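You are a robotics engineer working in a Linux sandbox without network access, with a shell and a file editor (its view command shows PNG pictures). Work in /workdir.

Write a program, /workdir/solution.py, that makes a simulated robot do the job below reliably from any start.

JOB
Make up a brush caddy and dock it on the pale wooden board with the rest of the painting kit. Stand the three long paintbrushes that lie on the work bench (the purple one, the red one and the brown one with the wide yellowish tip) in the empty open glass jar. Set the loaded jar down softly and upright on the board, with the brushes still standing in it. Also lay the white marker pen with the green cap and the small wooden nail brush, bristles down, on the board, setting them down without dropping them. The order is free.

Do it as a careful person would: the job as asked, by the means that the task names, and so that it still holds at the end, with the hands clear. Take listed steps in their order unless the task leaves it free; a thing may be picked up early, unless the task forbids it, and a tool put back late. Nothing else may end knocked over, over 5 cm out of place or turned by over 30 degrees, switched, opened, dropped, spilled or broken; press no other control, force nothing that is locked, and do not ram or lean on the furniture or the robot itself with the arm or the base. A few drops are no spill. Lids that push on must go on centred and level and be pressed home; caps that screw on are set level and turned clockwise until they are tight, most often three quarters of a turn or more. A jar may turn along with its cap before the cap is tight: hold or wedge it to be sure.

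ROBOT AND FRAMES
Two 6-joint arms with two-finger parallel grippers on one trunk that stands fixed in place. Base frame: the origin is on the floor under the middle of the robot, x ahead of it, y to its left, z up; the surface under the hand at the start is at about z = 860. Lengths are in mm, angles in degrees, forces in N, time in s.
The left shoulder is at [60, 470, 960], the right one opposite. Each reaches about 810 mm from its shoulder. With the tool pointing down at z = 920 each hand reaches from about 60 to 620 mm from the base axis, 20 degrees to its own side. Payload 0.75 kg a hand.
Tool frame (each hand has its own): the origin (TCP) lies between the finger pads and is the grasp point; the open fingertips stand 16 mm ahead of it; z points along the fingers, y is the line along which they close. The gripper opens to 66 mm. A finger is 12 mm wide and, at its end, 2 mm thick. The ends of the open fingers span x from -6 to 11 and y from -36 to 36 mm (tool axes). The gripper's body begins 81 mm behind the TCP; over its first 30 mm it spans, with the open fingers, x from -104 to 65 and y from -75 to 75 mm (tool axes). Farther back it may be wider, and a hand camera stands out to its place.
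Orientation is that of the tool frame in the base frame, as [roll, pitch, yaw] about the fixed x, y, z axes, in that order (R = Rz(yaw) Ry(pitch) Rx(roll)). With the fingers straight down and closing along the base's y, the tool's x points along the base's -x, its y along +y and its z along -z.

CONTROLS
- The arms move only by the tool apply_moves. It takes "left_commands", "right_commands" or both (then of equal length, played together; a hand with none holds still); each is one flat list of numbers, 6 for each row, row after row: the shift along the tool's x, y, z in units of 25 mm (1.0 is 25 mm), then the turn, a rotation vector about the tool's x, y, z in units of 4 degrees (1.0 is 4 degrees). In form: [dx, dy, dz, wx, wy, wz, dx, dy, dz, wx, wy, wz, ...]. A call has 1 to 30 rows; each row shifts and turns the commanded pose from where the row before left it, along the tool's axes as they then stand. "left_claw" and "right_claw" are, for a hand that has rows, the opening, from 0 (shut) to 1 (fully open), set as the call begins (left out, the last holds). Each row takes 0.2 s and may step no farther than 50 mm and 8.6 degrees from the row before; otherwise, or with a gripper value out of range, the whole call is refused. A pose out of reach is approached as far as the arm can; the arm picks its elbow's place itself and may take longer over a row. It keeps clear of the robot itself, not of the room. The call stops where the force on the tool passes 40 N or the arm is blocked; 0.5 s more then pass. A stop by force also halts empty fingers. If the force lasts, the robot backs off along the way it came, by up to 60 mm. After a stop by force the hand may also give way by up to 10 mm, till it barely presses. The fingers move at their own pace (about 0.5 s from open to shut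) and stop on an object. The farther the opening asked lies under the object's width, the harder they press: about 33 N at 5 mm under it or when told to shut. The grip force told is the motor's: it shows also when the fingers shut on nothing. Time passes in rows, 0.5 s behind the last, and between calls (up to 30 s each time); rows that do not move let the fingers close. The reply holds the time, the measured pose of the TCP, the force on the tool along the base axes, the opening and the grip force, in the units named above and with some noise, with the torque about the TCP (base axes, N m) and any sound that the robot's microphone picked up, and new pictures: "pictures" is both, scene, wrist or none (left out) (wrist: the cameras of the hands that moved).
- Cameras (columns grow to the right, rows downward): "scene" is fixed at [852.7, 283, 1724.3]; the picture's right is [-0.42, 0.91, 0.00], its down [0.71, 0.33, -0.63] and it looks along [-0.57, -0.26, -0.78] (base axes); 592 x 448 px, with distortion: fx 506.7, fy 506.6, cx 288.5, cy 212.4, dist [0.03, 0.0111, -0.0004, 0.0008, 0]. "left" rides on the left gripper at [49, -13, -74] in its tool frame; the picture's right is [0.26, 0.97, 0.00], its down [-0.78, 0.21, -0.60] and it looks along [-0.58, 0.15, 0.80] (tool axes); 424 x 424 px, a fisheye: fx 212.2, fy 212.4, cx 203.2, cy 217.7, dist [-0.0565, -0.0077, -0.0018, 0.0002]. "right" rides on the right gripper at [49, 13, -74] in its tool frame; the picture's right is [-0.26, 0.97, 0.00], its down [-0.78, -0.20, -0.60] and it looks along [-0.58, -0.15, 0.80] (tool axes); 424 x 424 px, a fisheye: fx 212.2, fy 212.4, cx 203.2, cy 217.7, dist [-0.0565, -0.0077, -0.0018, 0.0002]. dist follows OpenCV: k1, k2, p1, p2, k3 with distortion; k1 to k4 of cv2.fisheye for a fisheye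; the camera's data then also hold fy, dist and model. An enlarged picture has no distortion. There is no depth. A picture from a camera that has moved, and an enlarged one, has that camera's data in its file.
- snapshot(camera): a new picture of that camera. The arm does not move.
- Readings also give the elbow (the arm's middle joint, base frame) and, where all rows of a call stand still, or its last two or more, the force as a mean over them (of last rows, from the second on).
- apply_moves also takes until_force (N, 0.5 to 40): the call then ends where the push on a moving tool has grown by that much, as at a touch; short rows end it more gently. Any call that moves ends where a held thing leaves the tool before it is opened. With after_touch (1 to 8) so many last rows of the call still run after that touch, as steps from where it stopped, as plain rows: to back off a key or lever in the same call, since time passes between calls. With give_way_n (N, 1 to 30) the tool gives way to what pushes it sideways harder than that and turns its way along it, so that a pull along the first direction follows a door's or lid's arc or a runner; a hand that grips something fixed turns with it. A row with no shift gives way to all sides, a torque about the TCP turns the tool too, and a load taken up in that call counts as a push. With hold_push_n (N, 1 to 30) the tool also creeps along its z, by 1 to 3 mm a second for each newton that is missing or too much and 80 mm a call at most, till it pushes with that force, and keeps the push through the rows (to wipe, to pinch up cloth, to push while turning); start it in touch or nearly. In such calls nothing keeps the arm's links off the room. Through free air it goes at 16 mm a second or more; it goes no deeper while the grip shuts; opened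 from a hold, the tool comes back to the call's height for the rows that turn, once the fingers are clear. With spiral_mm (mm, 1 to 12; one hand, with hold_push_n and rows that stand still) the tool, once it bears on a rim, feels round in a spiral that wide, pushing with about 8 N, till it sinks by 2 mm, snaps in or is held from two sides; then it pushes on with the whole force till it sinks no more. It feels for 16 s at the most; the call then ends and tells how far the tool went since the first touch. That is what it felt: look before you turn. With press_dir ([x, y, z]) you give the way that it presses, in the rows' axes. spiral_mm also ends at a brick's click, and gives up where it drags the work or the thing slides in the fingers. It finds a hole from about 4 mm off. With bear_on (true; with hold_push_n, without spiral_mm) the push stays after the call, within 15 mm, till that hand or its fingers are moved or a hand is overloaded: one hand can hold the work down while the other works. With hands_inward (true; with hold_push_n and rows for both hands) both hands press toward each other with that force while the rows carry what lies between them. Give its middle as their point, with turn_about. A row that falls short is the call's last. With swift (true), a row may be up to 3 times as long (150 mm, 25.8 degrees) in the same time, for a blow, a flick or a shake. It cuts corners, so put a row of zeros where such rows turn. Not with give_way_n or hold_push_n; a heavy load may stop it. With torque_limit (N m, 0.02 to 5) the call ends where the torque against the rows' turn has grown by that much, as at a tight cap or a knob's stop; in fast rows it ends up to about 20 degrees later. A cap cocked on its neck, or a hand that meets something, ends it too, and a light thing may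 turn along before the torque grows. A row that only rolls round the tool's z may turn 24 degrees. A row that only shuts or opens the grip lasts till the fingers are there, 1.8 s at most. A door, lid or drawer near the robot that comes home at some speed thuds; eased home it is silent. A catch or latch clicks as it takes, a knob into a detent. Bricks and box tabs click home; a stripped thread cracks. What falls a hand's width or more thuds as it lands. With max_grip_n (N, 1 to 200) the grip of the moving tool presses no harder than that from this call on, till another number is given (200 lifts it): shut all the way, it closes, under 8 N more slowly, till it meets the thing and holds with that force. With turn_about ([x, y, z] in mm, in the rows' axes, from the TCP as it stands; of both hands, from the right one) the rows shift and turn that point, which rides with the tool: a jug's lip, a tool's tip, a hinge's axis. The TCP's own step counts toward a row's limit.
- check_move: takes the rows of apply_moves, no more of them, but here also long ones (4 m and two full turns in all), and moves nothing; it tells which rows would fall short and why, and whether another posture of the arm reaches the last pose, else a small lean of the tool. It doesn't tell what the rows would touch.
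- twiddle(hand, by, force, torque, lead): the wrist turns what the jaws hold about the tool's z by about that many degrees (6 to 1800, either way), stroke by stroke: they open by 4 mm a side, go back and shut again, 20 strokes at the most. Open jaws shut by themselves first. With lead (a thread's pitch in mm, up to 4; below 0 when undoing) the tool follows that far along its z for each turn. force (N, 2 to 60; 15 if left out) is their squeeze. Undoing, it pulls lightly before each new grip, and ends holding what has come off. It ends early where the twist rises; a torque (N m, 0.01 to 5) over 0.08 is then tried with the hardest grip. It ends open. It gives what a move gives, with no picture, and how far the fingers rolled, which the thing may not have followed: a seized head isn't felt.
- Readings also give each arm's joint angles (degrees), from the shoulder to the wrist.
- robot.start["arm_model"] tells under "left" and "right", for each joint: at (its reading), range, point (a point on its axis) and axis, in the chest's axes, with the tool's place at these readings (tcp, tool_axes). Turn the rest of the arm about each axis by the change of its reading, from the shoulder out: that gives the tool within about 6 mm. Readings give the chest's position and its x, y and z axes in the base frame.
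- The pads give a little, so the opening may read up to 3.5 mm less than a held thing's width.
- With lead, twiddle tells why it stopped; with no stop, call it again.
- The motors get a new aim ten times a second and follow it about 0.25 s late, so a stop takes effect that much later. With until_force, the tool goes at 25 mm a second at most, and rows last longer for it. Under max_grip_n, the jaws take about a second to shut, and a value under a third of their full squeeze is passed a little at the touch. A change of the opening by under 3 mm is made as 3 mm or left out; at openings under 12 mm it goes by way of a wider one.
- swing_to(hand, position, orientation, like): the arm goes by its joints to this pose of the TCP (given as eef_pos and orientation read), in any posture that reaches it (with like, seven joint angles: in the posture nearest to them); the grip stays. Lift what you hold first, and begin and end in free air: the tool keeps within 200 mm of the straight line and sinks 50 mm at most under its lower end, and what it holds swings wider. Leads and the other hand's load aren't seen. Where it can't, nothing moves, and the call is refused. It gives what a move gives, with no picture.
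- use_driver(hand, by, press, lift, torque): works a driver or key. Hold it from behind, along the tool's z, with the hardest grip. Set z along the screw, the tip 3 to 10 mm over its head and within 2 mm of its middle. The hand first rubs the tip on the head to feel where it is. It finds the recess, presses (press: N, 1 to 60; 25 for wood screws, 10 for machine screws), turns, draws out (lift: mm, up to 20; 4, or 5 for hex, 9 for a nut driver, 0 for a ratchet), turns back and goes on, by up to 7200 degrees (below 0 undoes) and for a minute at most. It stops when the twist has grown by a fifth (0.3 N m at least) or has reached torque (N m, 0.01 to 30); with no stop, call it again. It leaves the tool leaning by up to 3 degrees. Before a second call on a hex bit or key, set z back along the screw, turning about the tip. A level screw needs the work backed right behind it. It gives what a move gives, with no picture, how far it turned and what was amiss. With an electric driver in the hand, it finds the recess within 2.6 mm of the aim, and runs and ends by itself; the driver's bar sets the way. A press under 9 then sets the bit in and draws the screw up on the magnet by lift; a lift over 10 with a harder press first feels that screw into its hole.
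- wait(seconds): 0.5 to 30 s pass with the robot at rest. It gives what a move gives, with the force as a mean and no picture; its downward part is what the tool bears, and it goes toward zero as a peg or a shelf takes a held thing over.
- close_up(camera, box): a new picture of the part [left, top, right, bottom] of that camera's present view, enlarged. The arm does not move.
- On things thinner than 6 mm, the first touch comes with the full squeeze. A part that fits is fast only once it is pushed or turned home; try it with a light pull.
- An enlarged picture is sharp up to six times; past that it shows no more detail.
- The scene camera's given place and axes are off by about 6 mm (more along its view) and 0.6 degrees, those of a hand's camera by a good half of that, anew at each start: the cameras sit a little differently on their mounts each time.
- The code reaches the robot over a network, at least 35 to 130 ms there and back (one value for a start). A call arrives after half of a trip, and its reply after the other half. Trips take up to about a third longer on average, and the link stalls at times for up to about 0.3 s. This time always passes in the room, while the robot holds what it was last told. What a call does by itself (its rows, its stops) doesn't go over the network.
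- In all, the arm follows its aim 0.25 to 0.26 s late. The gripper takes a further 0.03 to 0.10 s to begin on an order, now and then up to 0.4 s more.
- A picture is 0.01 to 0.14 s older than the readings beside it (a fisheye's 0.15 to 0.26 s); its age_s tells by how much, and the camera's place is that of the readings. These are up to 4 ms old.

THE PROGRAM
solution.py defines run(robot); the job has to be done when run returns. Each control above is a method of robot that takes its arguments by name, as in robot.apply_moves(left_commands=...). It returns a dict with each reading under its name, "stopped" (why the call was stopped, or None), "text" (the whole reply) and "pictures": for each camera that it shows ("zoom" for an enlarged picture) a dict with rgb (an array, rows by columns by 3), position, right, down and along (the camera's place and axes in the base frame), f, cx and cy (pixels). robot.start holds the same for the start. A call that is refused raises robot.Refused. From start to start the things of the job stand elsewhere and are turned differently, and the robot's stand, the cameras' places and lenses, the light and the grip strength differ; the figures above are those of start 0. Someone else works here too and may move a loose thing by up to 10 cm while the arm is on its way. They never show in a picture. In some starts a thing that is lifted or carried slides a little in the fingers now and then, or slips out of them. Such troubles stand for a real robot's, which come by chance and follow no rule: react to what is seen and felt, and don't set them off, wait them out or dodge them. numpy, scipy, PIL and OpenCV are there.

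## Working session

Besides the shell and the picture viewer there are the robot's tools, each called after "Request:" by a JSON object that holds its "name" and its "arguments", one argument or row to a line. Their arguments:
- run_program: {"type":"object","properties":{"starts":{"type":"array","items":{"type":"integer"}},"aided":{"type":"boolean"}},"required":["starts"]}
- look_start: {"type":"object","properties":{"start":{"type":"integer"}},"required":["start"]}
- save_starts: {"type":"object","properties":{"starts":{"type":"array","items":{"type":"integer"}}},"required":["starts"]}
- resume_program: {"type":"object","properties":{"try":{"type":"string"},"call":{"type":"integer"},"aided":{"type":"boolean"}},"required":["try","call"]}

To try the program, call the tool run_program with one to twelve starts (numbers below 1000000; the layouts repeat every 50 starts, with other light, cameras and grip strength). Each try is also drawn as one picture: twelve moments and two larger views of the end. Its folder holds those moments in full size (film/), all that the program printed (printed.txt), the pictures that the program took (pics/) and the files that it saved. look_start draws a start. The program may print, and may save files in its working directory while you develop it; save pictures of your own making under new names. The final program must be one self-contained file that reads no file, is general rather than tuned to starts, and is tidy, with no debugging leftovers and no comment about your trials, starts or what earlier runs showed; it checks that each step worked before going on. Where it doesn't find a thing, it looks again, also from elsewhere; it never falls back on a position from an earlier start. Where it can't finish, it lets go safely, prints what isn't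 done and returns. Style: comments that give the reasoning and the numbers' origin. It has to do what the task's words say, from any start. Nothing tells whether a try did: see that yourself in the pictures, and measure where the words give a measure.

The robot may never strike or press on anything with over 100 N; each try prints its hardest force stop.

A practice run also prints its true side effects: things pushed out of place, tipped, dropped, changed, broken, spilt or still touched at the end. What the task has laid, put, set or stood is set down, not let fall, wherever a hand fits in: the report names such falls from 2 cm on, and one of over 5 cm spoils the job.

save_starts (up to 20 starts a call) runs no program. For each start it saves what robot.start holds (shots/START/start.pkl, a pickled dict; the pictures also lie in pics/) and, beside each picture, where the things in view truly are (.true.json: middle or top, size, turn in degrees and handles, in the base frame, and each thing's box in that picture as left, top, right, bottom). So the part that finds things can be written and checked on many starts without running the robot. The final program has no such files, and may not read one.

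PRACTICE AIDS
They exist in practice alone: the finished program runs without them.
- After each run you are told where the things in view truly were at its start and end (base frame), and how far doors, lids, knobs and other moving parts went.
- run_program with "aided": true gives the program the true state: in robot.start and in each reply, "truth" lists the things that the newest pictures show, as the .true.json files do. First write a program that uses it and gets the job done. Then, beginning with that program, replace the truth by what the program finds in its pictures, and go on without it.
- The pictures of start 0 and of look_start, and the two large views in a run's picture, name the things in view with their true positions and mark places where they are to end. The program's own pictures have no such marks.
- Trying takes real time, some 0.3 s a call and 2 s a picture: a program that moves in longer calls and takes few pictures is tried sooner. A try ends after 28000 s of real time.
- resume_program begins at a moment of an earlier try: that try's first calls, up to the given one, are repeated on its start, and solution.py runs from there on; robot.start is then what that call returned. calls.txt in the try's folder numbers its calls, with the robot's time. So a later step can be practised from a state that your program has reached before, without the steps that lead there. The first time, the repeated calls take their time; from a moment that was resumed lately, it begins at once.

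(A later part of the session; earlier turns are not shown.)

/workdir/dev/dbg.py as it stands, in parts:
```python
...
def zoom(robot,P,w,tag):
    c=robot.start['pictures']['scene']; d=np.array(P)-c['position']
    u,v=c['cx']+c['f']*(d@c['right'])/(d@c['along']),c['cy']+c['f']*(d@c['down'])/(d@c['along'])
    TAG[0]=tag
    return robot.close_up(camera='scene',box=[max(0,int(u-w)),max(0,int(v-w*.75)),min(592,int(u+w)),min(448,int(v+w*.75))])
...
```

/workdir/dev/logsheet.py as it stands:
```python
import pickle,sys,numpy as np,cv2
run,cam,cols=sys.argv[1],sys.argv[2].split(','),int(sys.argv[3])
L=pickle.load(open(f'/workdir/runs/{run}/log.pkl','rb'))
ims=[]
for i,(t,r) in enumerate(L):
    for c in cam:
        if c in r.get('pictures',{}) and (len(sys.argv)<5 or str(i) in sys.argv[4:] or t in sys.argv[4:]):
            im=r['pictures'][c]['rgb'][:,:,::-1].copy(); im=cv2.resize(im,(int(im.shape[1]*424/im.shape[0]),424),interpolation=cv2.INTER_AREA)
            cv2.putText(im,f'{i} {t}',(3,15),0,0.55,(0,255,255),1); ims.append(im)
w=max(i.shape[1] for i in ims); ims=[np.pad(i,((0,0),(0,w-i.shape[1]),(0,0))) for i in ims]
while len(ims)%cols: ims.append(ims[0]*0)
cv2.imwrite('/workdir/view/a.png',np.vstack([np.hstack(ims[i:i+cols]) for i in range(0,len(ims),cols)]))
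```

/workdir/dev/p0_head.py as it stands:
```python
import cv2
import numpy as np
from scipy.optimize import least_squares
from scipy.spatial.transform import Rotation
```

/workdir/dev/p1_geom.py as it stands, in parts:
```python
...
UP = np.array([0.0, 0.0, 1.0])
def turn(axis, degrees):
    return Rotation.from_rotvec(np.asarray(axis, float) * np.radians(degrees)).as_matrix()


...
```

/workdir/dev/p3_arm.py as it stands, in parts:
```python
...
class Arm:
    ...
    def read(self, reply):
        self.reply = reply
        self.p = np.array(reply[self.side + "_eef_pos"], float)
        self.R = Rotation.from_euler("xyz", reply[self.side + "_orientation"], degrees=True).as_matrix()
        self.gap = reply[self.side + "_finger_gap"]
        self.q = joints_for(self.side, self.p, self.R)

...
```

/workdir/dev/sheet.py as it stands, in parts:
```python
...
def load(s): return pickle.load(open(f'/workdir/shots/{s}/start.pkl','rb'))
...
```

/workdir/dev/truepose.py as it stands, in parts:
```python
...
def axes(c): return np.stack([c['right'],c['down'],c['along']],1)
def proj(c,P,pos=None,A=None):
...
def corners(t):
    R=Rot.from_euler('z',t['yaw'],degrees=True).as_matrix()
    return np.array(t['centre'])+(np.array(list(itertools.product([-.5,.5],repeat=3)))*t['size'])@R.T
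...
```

Request:
{"name": "run_program", "arguments": {
  "starts": [3],
  "aided": true
}}

```text
start 3: the program ran to its end; ended at 156 s after 121 calls; force stops 0; side effects: none; picture: runs/007_start3/film.png
truly, at the start (base frame, mm): purple flat brush middle [428.0, 297.0, 865.0], turned -73.0 degrees; open empty jar middle [506.0, 41.0, 903.0], turned -176.0 degrees; red flat brush middle [344.0, 257.0, 865.0], turned 94.0 degrees; wide bristle brush middle [469.0, -331.0, 865.0], turned 96.0 degrees; birch painting panel middle [315.0, -20.0, 869.0], turned 103.0 degrees; marker pen middle [271.0, 175.0, 869.0], turned -71.0 degrees; nail brush middle [323.0, -244.0, 877.0], turned -139.0 degrees; red-stained jar lid middle [597.0, -37.0, 865.0], turned 90.0 degrees; red pigment jar middle [632.0, -133.0, 917.0], turned -90.0 degrees
truly, at the end (base frame, mm): purple flat brush middle [343.0, -21.0, 972.0], turned -12.0 degrees; open empty jar middle [320.0, -18.0, 921.0], turned 165.0 degrees; red flat brush middle [339.0, -8.0, 969.0], turned -1.0 degrees; wide bristle brush middle [338.0, -31.0, 971.0], turned -14.0 degrees; birch painting panel middle [315.0, -20.0, 869.0], turned 103.0 degrees; marker pen middle [271.0, 175.0, 869.0], turned -71.0 degrees; nail brush middle [323.0, -244.0, 877.0], turned -139.0 degrees; weighing dish middle [400.0, 540.0, 875.0], turned -90.0 degrees; recipe card middle [330.0, -780.0, 860.0], its own corners [[288.0, -719.0, 860.0], [297.0, -846.0, 860.0], [372.0, -841.0, 860.0], [363.0, -714.0, 860.0]], 100% lying open; batch stamp middle [480.0, -720.0, 899.0], turned -90.0 degrees; granite grinding slab middle [615.0, 385.0, 870.0], turned -87.0 degrees
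truly, parts that move: right hot plate heat dial turns from 210 (shut) to 0 (open) degrees: 210 at the start, 210 to 210 on the way, 210 at the end
32.0, 1012.0], -4.0, 76, [914.0, 1111.0])
84 in r calls 1 p [529.  28. 986.] err [ 1.  -0.7 -1.3] q [ 54.  45.  49. -35.  48.  49.] gap 8.6 
    wide bristle brush ([529.0, 32.0, 965.0], 3.0, 67, [871.0, 1059.0])
85 bottom r calls 1 p [529.  28. 970.] err [ 0.4 -0.7  9.5] q [ 54.  45.  48. -35.  49.  48.] gap 8.6 STOP
    wide bristle brush ([528.0, 32.0, 960.0], 5.0, 66, [866.0, 1053.0])
    open empty jar ([507.0, 41.0, 903.0], -176.0, 1, [860.0, 947.0])
    wide bristle brush ([527.0, 34.0, 953.0], 5.0, 61, [863.0, 1043.0])
88 away r calls 1 p [ 480.    9. 1028.] err [ 0.9 -1.4 -8.1] q [ 57.  33.  61. -38.  51.  53.] gap 23.8 
    purple flat brush ([530.0, 45.0, 954.0], 7.0, 60, [863.0, 1046.0])
    red flat brush ([523.0, 53.0, 951.0], 4.0, 69, [862.0, 1041.0])
    wide bristle brush ([527.0, 34.0, 953.0], 5.0, 61, [863.0, 1043.0])
    open empty jar ([506.0, 41.0, 903.0], -176.0, 0, [860.0, 946.0])
90 park r calls 1 p [ 240. -450. 1100.] err [ 2.8 -4.2 -1. ] q [  3. -33. 113.   2. 100.   2.] gap 65.9 
94 jarview l calls 2 p [ 429.   72. 1057.] err [-1.3  0.4 -1.3] q [-55.  12.  87.  32.  46. -48.] gap 65.9 
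98 jarview l calls 2 p [455.  61. 998.] err [ 0.2  0.5 -1.7] q [-53.  19.  87.  36.  39. -54.] gap 65.9 
101 jarview l calls 1 p [472.  55. 971.] err [-0.  -0.3  1.7] q [-52.  24.  85.  37.  36. -54.] gap 65.9 
107 jarview l calls 4 p [485.  49. 957.] err [-0.2  0.3 -1.1] q [-51.  27.  83.  38.  35. -55.] gap 65.9 
110 jarat l calls 1 p [501.  43. 939.] err [ 0.6 -1.2  4.5] q [-50.  31.  79.  37.  34. -53.] gap 65.9 
    open empty jar ([506.0, 41.0, 903.0], -175.0, 0, [860.0, 946.0])
59.4
    open empty jar ([507.0, 40.0, 904.0], -176.0, 2, [860.0, 948.0])
113 lift l calls 1 p [503.  40. 978.] err [ -2.4   2.9 -14. ] q [-50.  30.  76.  32.  39. -47.] gap 59.4 
    open empty jar ([504.0, 45.0, 922.0], -175.0, 4, [876.0, 968.0])
115 carry l calls 1 p [315. -20. 964.] err [ 0.7 -0.5  1.1] q [-70.  18.  96.  42.  32. -59.] gap 59.4 
    open empty jar ([320.0, -20.0, 923.0], 166.0, 3, [878.0, 968.0])
116 down l calls 1 p [316. -20. 935.] err [-0.6  0.2 29.3] q [-70.  18.  96.  43.  31. -60.] gap 59.4 STOP
    open empty jar ([320.0, -20.0, 922.0], 166.0, 3, [877.0, 967.0])
119 away l calls 1 p [ 277.   12. 1014.] err [-2.3  1.5 -3.6] q [-74.   7. 102.  41.  38. -58.] gap 65.9 
    open empty jar ([320.0, -18.0, 921.0], 165.0, 0, [878.0, 964.0])
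120 park l calls 1 p [ 240.  450. 1100.] err [-0.4  0.8  1.2] q [ -4. -34. 113.  -2. 100.  -4.] gap 65.9
```

```bash
cd /workdir; grep -E "tip error|touch|bottom|STOP" runs/007_start3/printed.txt | cut -c1-120; python3 - <<'E'
import pickle,sys,numpy as np,cv2
sys.path.insert(0,'dev'); from truepose import proj
from scipy.spatial.transform import Rotation
L=pickle.load(open('runs/007_start3/log.pkl','rb'))
print([(i,t) for i,(t,r) in enumerate(L) if 'zoom' in r.get('pictures',{})])
ims=[]
for i,(t,r) in enumerate(L):
    if t in('x','y') and 'zoom' in r.get('pictures',{}):
        m=L[i-1][1]; p=np.array(m['left_eef_pos']);R=Rotation.from_euler('xyz',m['left_orientation'],degrees=True).as_matrix()
        c=r['pictures']['zoom']; u,v=np.meshgrid(np.arange(-150,150,.5),np.arange(-230,50,.5))
        P=p+u[...,None]*R[:,1 if t=='x' else 0]+v[...,None]*R[:,2]
        q=proj(c,P).astype(np.float32); im=cv2.remap(c['rgb'],q[...,0],q[...,1],1)[:,:,::-1].copy()
        im=(255*(im/255.)**.55).astype(np.uint8)
        for k in range(-140,141,20): cv2.putText(im,str(k),(int((k+150)*2)-10,555),0,.35,(0,0,255),1); cv2.line(im,(int((k+150)*2),535),(int((k+150)*2),545),(0,0,255))
        for k in range(-220,41,20): cv2.putText(im,str(k),(12,int((k+230)*2)+4),0,.35,(0,0,255),1); cv2.line(im,(0,int((k+230)*2)),(10,int((k+230)*2)),(0,0,255))
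        cv2.circle(im,(300,460),3,(0,255,0),-1)
        ims.append(im)
cv2.imwrite('view/b.png',np.hstack(ims))
E
python3 dev/logsheet.py 007_start3 zoom 3 tipzoom jarwz end jarhand
```

```text
19 touch l calls 1 p [436. 272. 861.] err [ 0.6  0.7 14.8] q [-34.  30.  84.  13.  81.  36.] gap 36.0 STOP
tip error [-1.4 -0.9 -3.2] jar moved [0. 0. 0.]
33 bottom l calls 1 p [520.  35. 978.] err [-0.1  2.6 12.9] q [-51.  31.  72.  40.  40. -56.] gap 8.3 STOP
44 touch l calls 1 p [342. 289. 861.] err [-0.1  1.7 14.8] q [-22.   2. 129. -27.  43. -97.] gap 35.6 STOP
tip error [-1.8 -3.2  3.3] jar moved [0. 0. 0.]
57 bottom l calls 1 p [522.  40. 985.] err [-0.2 -0.6 12.6] q [-51.  31.  71.  39.  41. -54.] gap 8.3 STOP
69 touch r calls 1 p [ 467. -312.  861.] err [ 1.1 -1.  17.4] q [ 30.  27.  89. -20.  73. -60.] gap 35.6 STOP
tip error [ 8.4 -9.4 -1.7] jar moved [0. 0. 0.]
85 bottom r calls 1 p [529.  28. 970.] err [ 0.4 -0.7  9.5] q [ 54.  45.  48. -35.  49.  48.] gap 8.6 STOP
116 down l calls 1 p [316. -20. 935.] err [-0.6  0.2 29.3] q [-70.  18.  96.  43.  31. -60.] gap 59.4 STOP
[(7, 'x'), (11, 'y'), (24, 'jarref'), (28, 'tipzoom'), (37, 'after'), (49, 'jarref'), (52, 'tipzoom'), (61, 'after'), (74, 'jarref'), (79, 'tipzoom'), (89, 'after'), (92, 'jarref'), (95, 'jarwz'), (96, 'jarhand'), (99, 'jarwz'), (100, 'jarhand'), (102, 'jarwz'), (103, 'jarhand'), (108, 'jarwz'), (109, 'jarhand'), (111, 'jarhand'), (121, 'end')]
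```

View /workdir/view/b.png

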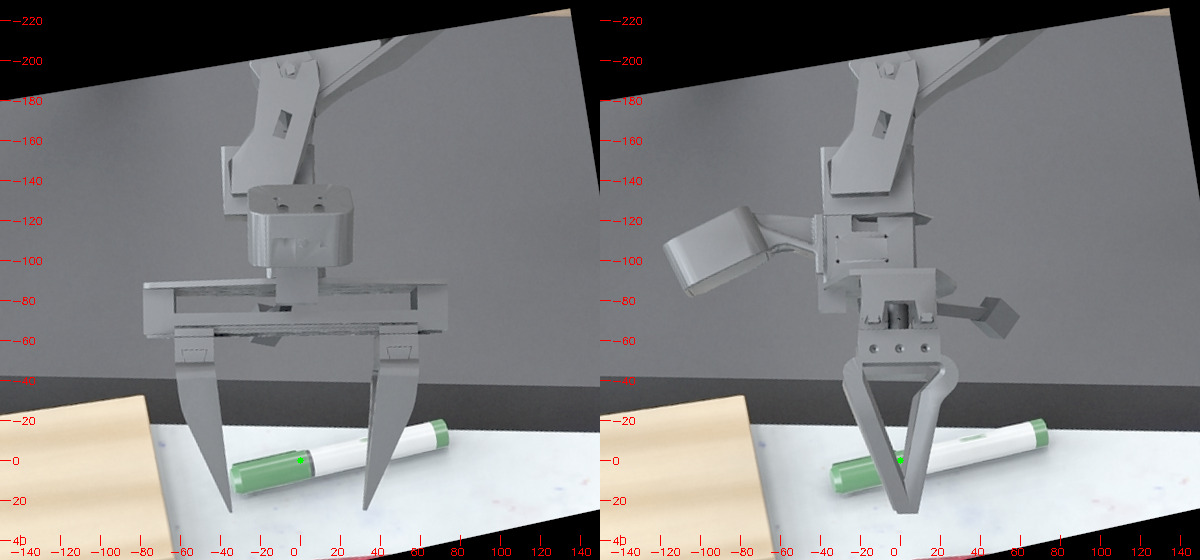

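View /workdir/view/a.png

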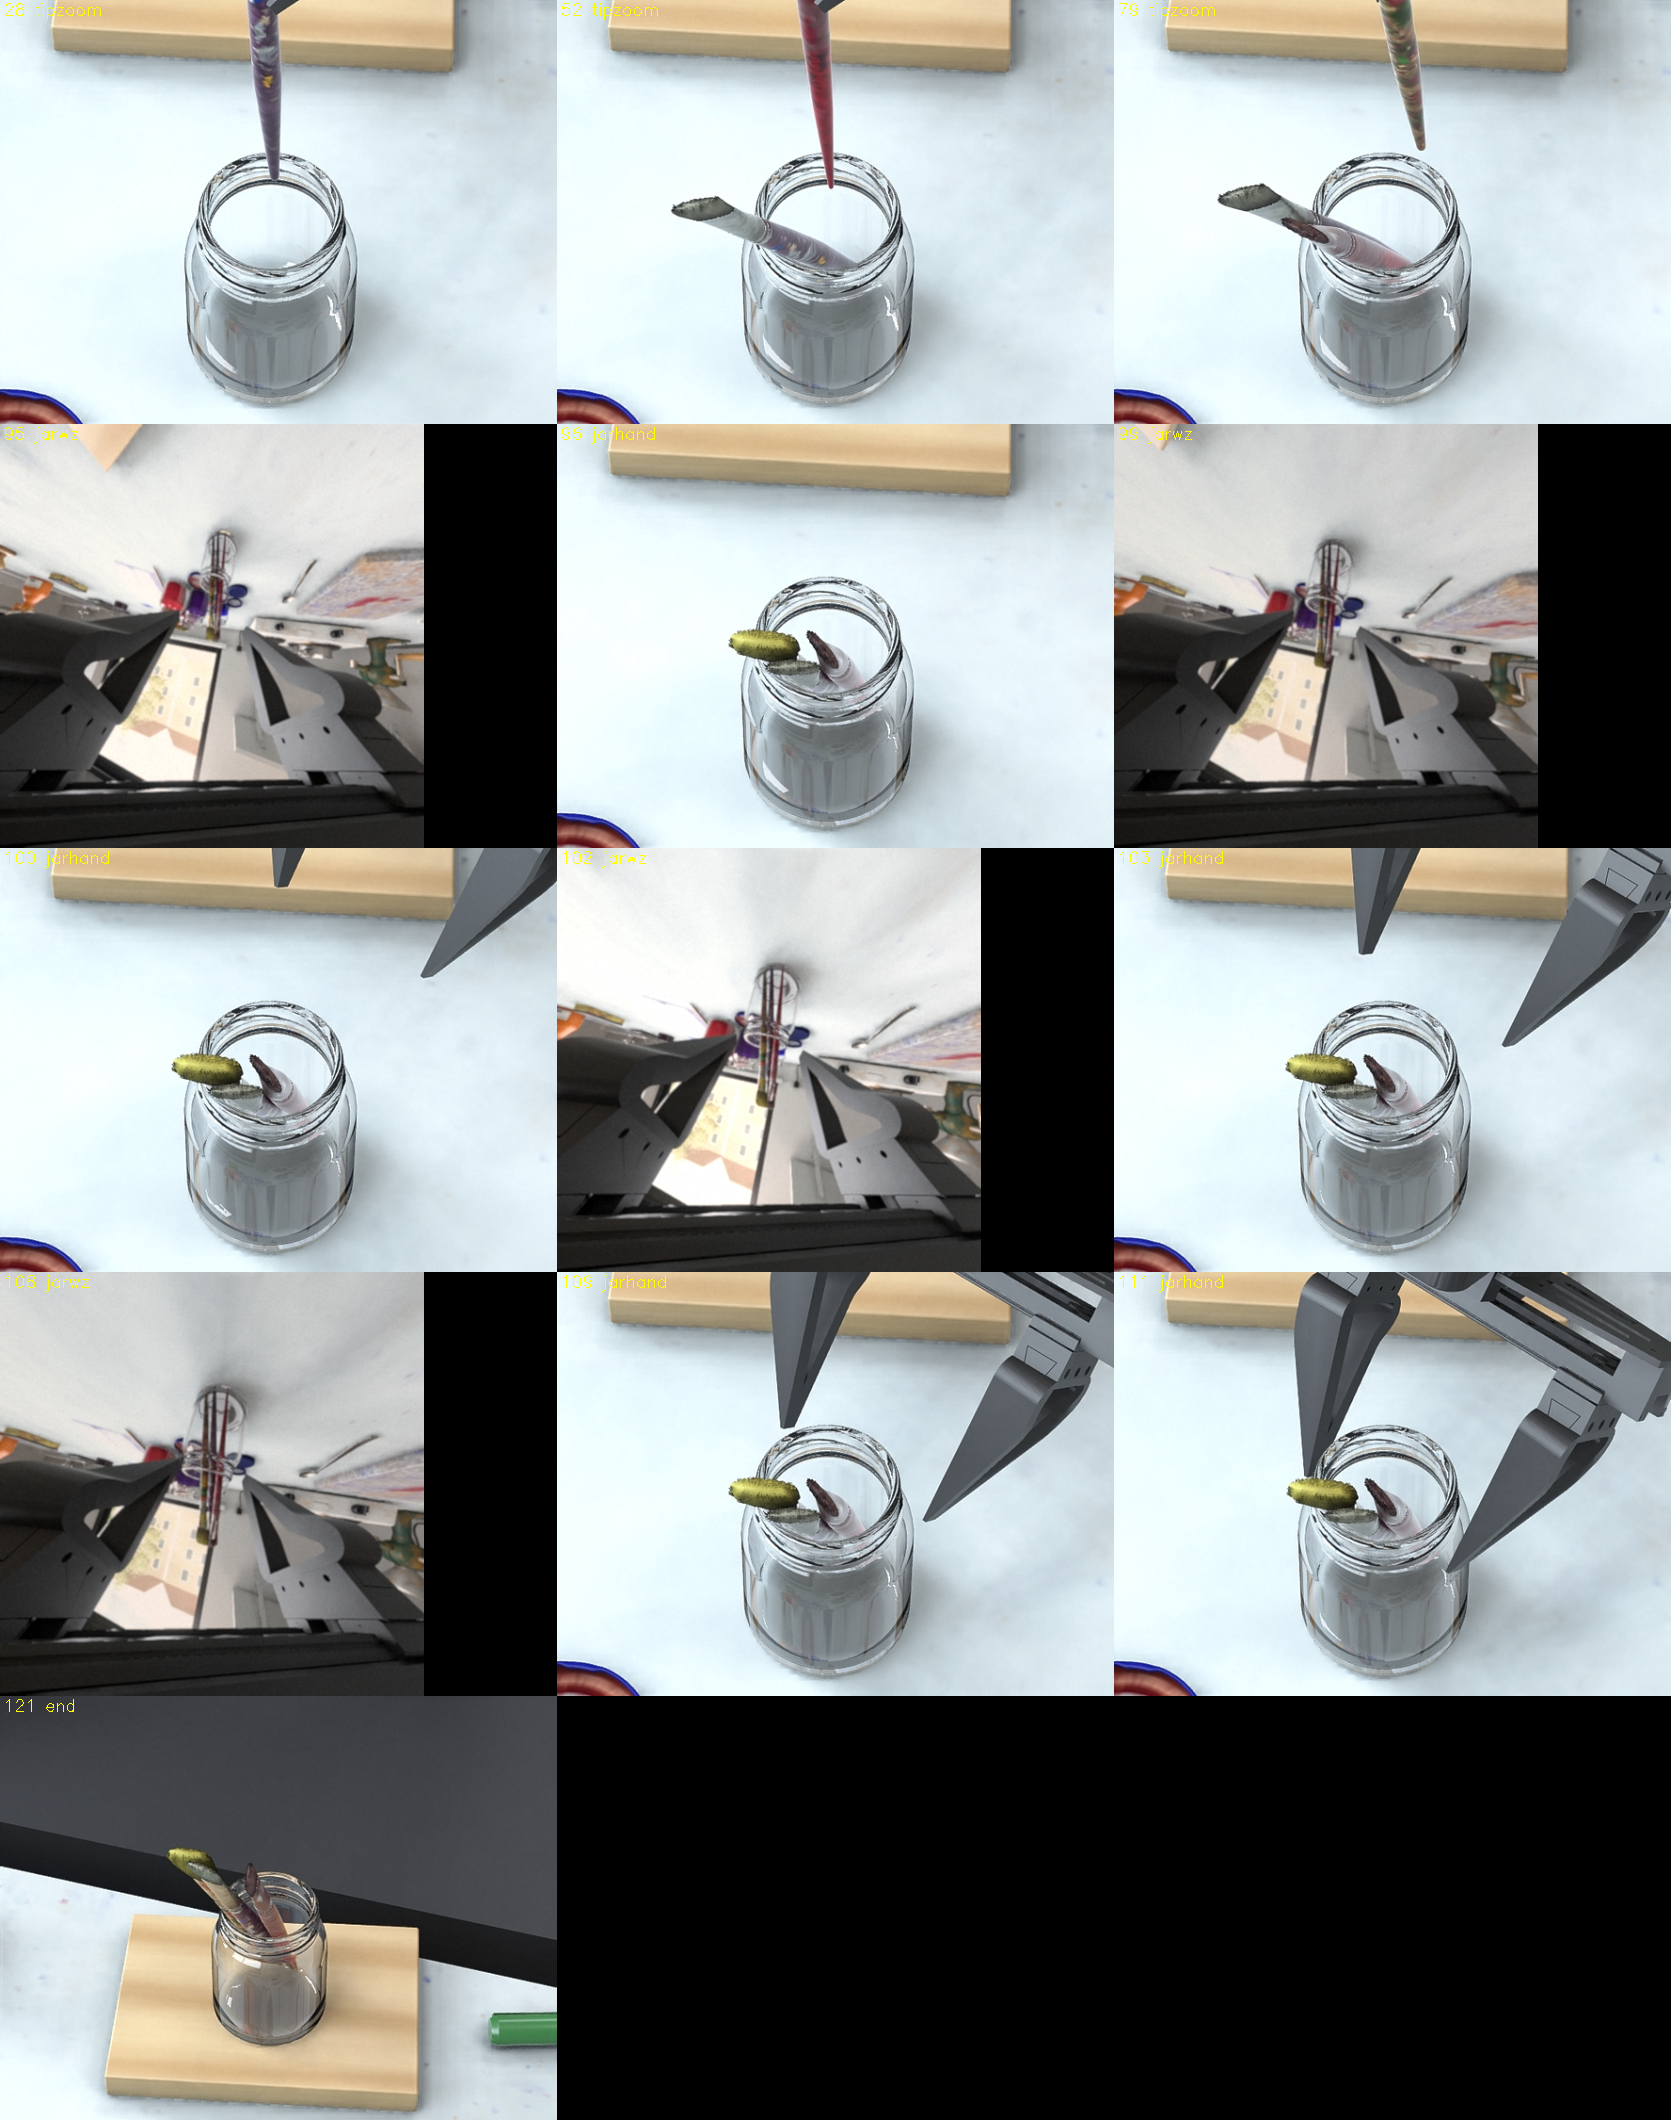

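```bash
cd /workdir
python3 - <<'E'
import pickle,sys,numpy as np,cv2
L=pickle.load(open('runs/007_start3/log.pkl','rb'))
ims=[cv2.resize(L[i][1]['pictures']['left']['rgb'][30:260,90:320,::-1],None,fx=2,fy=2,interpolation=cv2.INTER_CUBIC) for i in(101,107,110,112)]
cv2.imwrite('view/a.png',np.hstack(ims))
E
```

```text
(no output)
```

View /workdir/view/a.png

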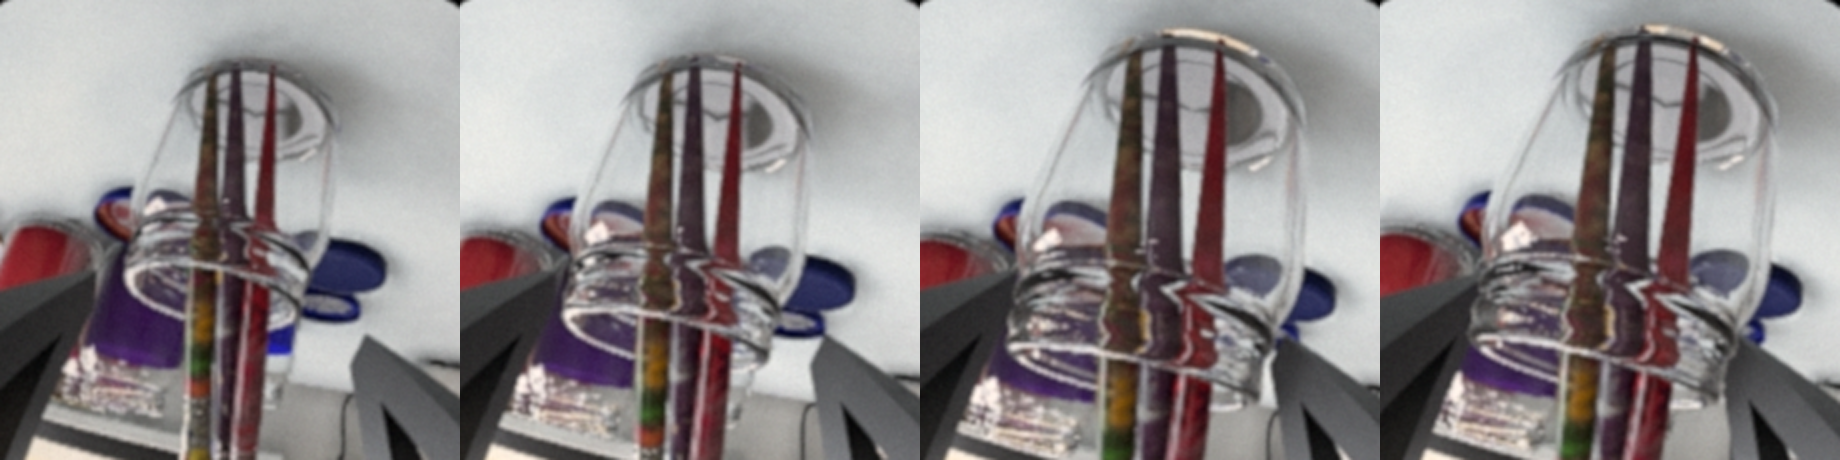

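```bash
cd /workdir
cat > dev/p2_vision.py <<'E'
# -------------------------------------------------------------------- things

BENCH_Z = 860.0
BOARD_HEIGHT, JAR_HEIGHT, JAR_RADIUS, RIM_RADIUS = 18.0, 86.0, 33.5, 28.0


def rod(*stations):
    """Outline from (distance along the thing, width) pairs."""
    s = np.array(stations, float)
    return np.vstack([s * [1, 0.5], s[::-1] * [1, -0.5]])


def slab(length, width, corner):
    """Outline of a rectangle with rounded corners."""
    a = np.radians(np.concatenate([np.linspace(k, k + 90, 5) for k in (0, 90, 180, 270)]))
    signs = np.repeat([[1, 1], [-1, 1], [-1, -1], [1, -1]], 5, axis=0)
    return signs * [length / 2 - corner, width / 2 - corner] + corner * np.column_stack([np.cos(a), np.sin(a)])


def circle(radius):
    return slab(2 * radius, 2 * radius, radius)


# Shapes in mm, measured in rectified close-ups; +x runs to the bristles or to the cap.
# cue: the map it shows in. level: height of the outline that is matched, above its support.
# grip: where the fingers take it. hue: (R - G, B - G) of a handle, in logs, against the bench.
THINGS = {
    "purple brush": dict(cue="thin", level=5, height=10, grip=20, width=9.5, hue=(0.45, 0.25), outline=rod(
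        (-103, 3.5), (-45, 9), (-10, 10), (45, 9.5), (83, 14), (103, 16))),
    "red brush": dict(cue="thin", level=5, height=10, grip=28, width=9.5, hue=(1.2, 0.05), outline=rod(
        (-97, 2.5), (-45, 7), (0, 9.5), (50, 9), (82, 13), (97, 14))),
    "brown brush": dict(cue="thin", level=5, height=10, grip=16, width=9.5, hue=(0.3, -0.5), outline=rod(
        (-99.5, 3), (-35, 9.5), (30, 9.5), (66, 14), (90, 22), (99.5, 18))),
    "marker": dict(cue="green", level=9, height=18, grip=2, width=18, outline=rod((-67.5, 18), (67.5, 18))),
    "nail brush": dict(cue="wood", level=32, height=34, grip=0, width=36, outline=slab(95, 36, 12)),
    "board": dict(cue="wood", level=BOARD_HEIGHT, height=BOARD_HEIGHT, outline=slab(180, 130, 1)),
    "jar": dict(cue="glass", level=JAR_HEIGHT - 1, height=JAR_HEIGHT, outline=circle(JAR_RADIUS)),
}
BRUSHES = ["purple brush", "red brush", "brown brush"]


class Sighting:
    """Where a thing was seen: `p` is the point of its support under its middle."""

    def __init__(self, name, p, yaw, score):
        self.name, self.p, self.yaw, self.score = name, np.asarray(p, float), float(yaw), float(score)

    def place(self, points):
        """Points of the thing's own frame in the base frame."""
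        points = np.atleast_2d(np.asarray(points, float))
        return self.p + points @ turn(UP, self.yaw)[:, :points.shape[1]].T


# -------------------------------------------------------------------- seeing

def ramp(values, low, high):
    return np.clip((values - low) / (high - low), 0, 1).astype(np.float32)


def disc(pixels):
    size = int(round(pixels)) | 1
    return cv2.getStructuringElement(cv2.MORPH_ELLIPSE, (size, size))


def filled(shape, outlines):
    """Outlines (in pixels) drawn into a 0/1 image."""
    image = np.zeros(shape, np.uint8)
    for outline in outlines:
        cv2.fillPoly(image, [np.round(np.asarray(outline) * 16).astype(np.int32)], 1, shift=4)
    return image


def hull(points):
    return cv2.convexHull(np.asarray(points, np.float32))[:, 0]


class View:
    """A picture with its camera. `hidden` are convex bodies that block the view."""

    def __init__(self, picture, hidden=()):
        self.camera = picture
        self.position = np.asarray(picture["position"], float)
        self.axes = np.column_stack([picture[k] for k in ("right", "down", "along")])
        self.rgb = np.asarray(picture["rgb"], np.float32)
        shape = self.rgb.shape[:2]
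        self.clear = 1 - filled(shape, [hull(self.project(body)) for body in hidden])
        if picture.get("model") == "fisheye":
            # The lens draws a circle as wide as the picture; the corners stay black.
            v, u = np.indices(shape)
            self.clear[np.hypot(u - shape[1] / 2, v - shape[0] / 2) > shape[0] / 2 - 5] = 0
        self.white = np.ones(3, np.float32)
        colours, seen = self.sample(self.grid(np.array([430, 0, BENCH_Z]), (220, 600), 5))
        if seen.sum() > 20:
            # The pale blue bench is the brightest thing in blue; wood is dark there.
            blue = colours[seen][:, 2]
            low, high = np.percentile(blue, [65, 95])
            self.white = np.median(colours[seen][(blue >= low) & (blue <= high)], axis=0)

    def project(self, points):
        c = self.camera
        x, y, z = np.moveaxis((np.asarray(points, float) - self.position) @ self.axes, -1, 0)
        if c.get("model") == "fisheye":
            k, r = c["dist"], np.hypot(x, y) + 1e-9
            t = np.minimum(np.arctan2(r, z), 1.5)
            scale = t * (1 + k[0] * t**2 + k[1] * t**4 + k[2] * t**6 + k[3] * t**8) / r
            x, y = x * scale, y * scale
        else:
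            x, y = x / np.maximum(z, 1), y / np.maximum(z, 1)
            if c.get("dist") is not None:
                k, r2 = c["dist"], np.minimum(x * x + y * y, 2)
                scale = 1 + k[0] * r2 + k[1] * r2**2 + k[4] * r2**3
                x, y = (x * scale + 2 * k[2] * x * y + k[3] * (r2 + 2 * x * x),
                        y * scale + k[2] * (r2 + 2 * y * y) + 2 * k[3] * x * y)
        return np.stack([c["cx"] + c["f"] * x, c["cy"] + c.get("fy", c["f"]) * y], -1)

    @staticmethod
    def grid(centre, half, mm, axes=np.eye(3)):
        """Points of a plane about `centre`: columns along axes[:, 0], rows along axes[:, 1]."""
        nu, nv = (int(round(h / mm)) for h in half)
        v, u = np.mgrid[-nv:nv + 1, -nu:nu + 1] * float(mm)
        return centre + u[..., None] * axes[:, 0] + v[..., None] * axes[:, 1]

    def sample(self, points, mm=0.0):
        """Colours (1 is the bench's) at a grid of points, and which of the points are in sight."""
        at = np.clip(self.project(points), -5, 2000).astype(np.float32)
        rgb = self.rgb
        middle = points[points.shape[0] // 2, points.shape[1] // 2]
        pixels = mm * self.camera["f"] / np.linalg.norm(middle - self.position)
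        if pixels > 1.5:                # a coarse grid would skip thin lines
            rgb = cv2.GaussianBlur(rgb, (0, 0), 0.35 * pixels)
        colours = cv2.remap(rgb, at[..., 0], at[..., 1], cv2.INTER_LINEAR, borderMode=cv2.BORDER_REPLICATE)
        seen = cv2.remap(self.clear, at[..., 0], at[..., 1], cv2.INTER_NEAREST) > 0
        return (colours + 4) / (self.white + 4), seen

    def cast(self, points, z):
        """Where the camera's rays through the points meet the level z."""
        rays = np.asarray(points, float) - self.position
        return self.position + rays * ((z - self.position[2]) / rays[..., 2:])


def against_surroundings(colours, pixels):
    """Colours relative to what lies around them: only features narrower than `pixels` remain."""
    smooth = cv2.GaussianBlur(colours, (0, 0), 0.8)
    box = np.ones((int(pixels) | 1,) * 2, np.uint8)
    return colours / cv2.morphologyEx(smooth, cv2.MORPH_CLOSE, box)


def cue_map(cue, colours, mm):
    """How much each point of a rectified picture looks like a kind of thing, 0 to 1."""
    r, g, b = np.moveaxis(np.log(colours), -1, 0)
    if cue == "thin":       # handles keep under half of the light in some channel, shadows over 0.75
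        return ramp(against_surroundings(colours, 28 / mm).min(-1), 0.8, 0.5)
    if cue == "green":
        return ramp(g - np.maximum(r, b), 0.06, 0.22)
    if cue == "wood":       # yellow-brown, and brighter than the floor boards
        return ramp(r - b, 0.12, 0.3) * ramp(g - b, 0.05, 0.15) * ramp(r, -0.6, -0.35)
    # Glass shows as fine dark lines of little colour.
    lines = ramp(against_surroundings(colours, 7 / mm).mean(-1), 0.9, 0.6)
    return lines - ramp(colours.max(-1) / colours.min(-1), 2.0, 3.0)


def stencil(view, name, near, yaw, mm):
    """Weights that sum to 1 over the thing's image and to -1 over a band around it.

    The image lies in the plane of the thing's top, so its lower parts shift along the rays."""
    thing = THINGS[name]
    level = near[2] + thing["level"]
    half = int((np.abs(thing["outline"]).max() * 1.25 + 1.3 * thing["level"] + 12) / mm)
    shape = (2 * half + 1,) * 2
    pose = Sighting(name, near, yaw, 0)

    def image(outline, height):
        return (view.cast(pose.place(outline) + UP * height, level) - near)[:, :2] / mm + half

    def solid(*layers):
        return filled(shape, [hull(np.vstack([image(*layer) for layer in layers]))])

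    if thing["cue"] == "thin":
        body = filled(shape, [image(thing["outline"], thing["level"])])
        parts = [body]
    elif name == "marker":  # the green cap and the green plug count alike
        body = filled(shape, [image(thing["outline"], thing["level"])])
        parts = [filled(shape, [image(rod((a, 17), (b, 17)), thing["level"])]) for a, b in ((22, 67), (-67, -57))]
    elif name == "jar":
        body = (solid((circle(RIM_RADIUS), JAR_HEIGHT), (circle(RIM_RADIUS), 70))
                | solid((circle(RIM_RADIUS), 72), (circle(JAR_RADIUS), 60), (circle(JAR_RADIUS - 1), 3)))
        mouth = solid((circle(RIM_RADIUS - 5), JAR_HEIGHT))
        parts = [solid((circle(RIM_RADIUS), JAR_HEIGHT)) & ~mouth] * 3 + [body]
    else:                   # the nail brush's wood ends 14 mm above the bench, where its bristles begin
        body = solid((thing["outline"], thing["level"]), (thing["outline"], 16 if name == "nail brush" else 0))
        parts = [body & ~cv2.erode(body, disc(24 / mm))]
    inside = sum(part / max(part.sum(), 1) for part in parts) / len(parts)
    band = cv2.dilate(body, disc(14 / mm)) & (inside == 0) & (True if name == "marker" else body == 0)
    weights = (inside - band / max(band.sum(), 1)).astype(np.float32)
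    rows, columns = np.nonzero(weights)
    dv, du = np.abs(rows - half).max(), np.abs(columns - half).max()
    return weights[half - dv:half + dv + 1, half - du:half + du + 1]


def correlate(cue, seen, weights, reach):
    """Match scores over shifts of up to `reach` pixels: mean cue inside less mean cue in the band.

    Points out of sight don't count, but a thing that is mostly hidden scores less."""
    v, u = ((np.array(cue.shape) - weights.shape) // 2 - reach[::-1])
    window = np.s_[v:cue.shape[0] - v, u:cue.shape[1] - u]
    if seen[window].all():
        return cv2.matchTemplate(cue[window], weights, cv2.TM_CCORR)
    known = seen[window].astype(np.float32)
    means = []
    for part in (np.maximum(weights, 0), np.maximum(-weights, 0)):
        share = cv2.matchTemplate(known, part, cv2.TM_CCORR)
        means.append(cv2.matchTemplate(cue[window] * known, part, cv2.TM_CCORR) / np.maximum(share, 0.6))
    return means[0] - means[1]


def scan(view, name, near, reach, yaws, mm, count=1):
    """The best matches of a thing within `reach` (x, y in mm) of `near`, at the given yaws."""
    thing = THINGS[name]
    stencils = [stencil(view, name, near, yaw, mm) for yaw in yaws]
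    reach = np.round(np.broadcast_to(reach, 2) / mm).astype(int)
    half = (reach + np.max([s.shape[::-1] for s in stencils], axis=0) // 2) * mm
    colours, seen = view.sample(view.grid(near + UP * thing["level"], half, mm), mm)
    cue = cue_map(thing["cue"], colours, mm)
    scores = np.array([correlate(cue, seen, weights, reach) for weights in stencils])
    best, which = scores.max(0), scores.argmax(0)
    found = []
    for _ in range(count):
        v, u = np.unravel_index(best.argmax(), best.shape)
        found.append(Sighting(name, near + np.array([u - reach[0], v - reach[1], 0]) * mm,
                              yaws[which[v, u]], best[v, u]))
        # Rule out this match, and the same streak matched farther along itself.
        gone = found[-1].place(rod((-90, 22), (90, 22)) if thing["cue"] == "thin" else circle(30))
        best[filled(best.shape, [(gone - near)[:, :2] / mm + reach]) > 0] = -1
    return found


def handle_hue(view, sighting):
    """(R - G, B - G) in logs along the middle of a brush's handle."""
    points = sighting.place([(u, v, 5) for u in range(-70, 5, 2) for v in (-1.5, 0, 1.5)])
    colours, seen = view.sample(points[None])
    if seen.sum() < 10:
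        return np.zeros(2)
    r, g, b = np.log(colours[seen].mean(0))
    return np.array([r - g, b - g])

E
cat > /tmp/t1.py <<'E'
import pickle,json,time,sys
exec(''.join(open('/workdir/dev/'+f).read() for f in['p0_head.py','p1_geom.py','p2_vision.py']))
np.set_printoptions(precision=2,suppress=True,linewidth=200)
TN={'purple brush':'purple flat brush','red brush':'red flat brush','brown brush':'wide bristle brush','marker':'marker pen','nail brush':'nail brush','board':'birch painting panel','jar':'open empty jar'}
rows=[]
for s in [0,10,13,14,16]:
    d=pickle.load(open(f'/workdir/shots/{s}/start.pkl','rb'))
    v=View(d['pictures']['scene'])
    col,seen=v.sample(v.grid(np.array([430,0,865.]),(280,500),2.5))
    ims=[np.clip(col[:,:,::-1]*200,0,255).astype(np.uint8)]+[cv2.cvtColor((np.clip(cue_map(c,col,2.5),0,1)*255).astype(np.uint8),cv2.COLOR_GRAY2BGR) for c in('thin','green','wood','glass')]
    rows.append(np.hstack([(i*seen[...,None]).transpose(1,0,2) for i in ims]))
cv2.imwrite('/workdir/view/a.png',np.vstack(rows))
E
python3 /tmp/t1.py
```

```text
(no output)
```

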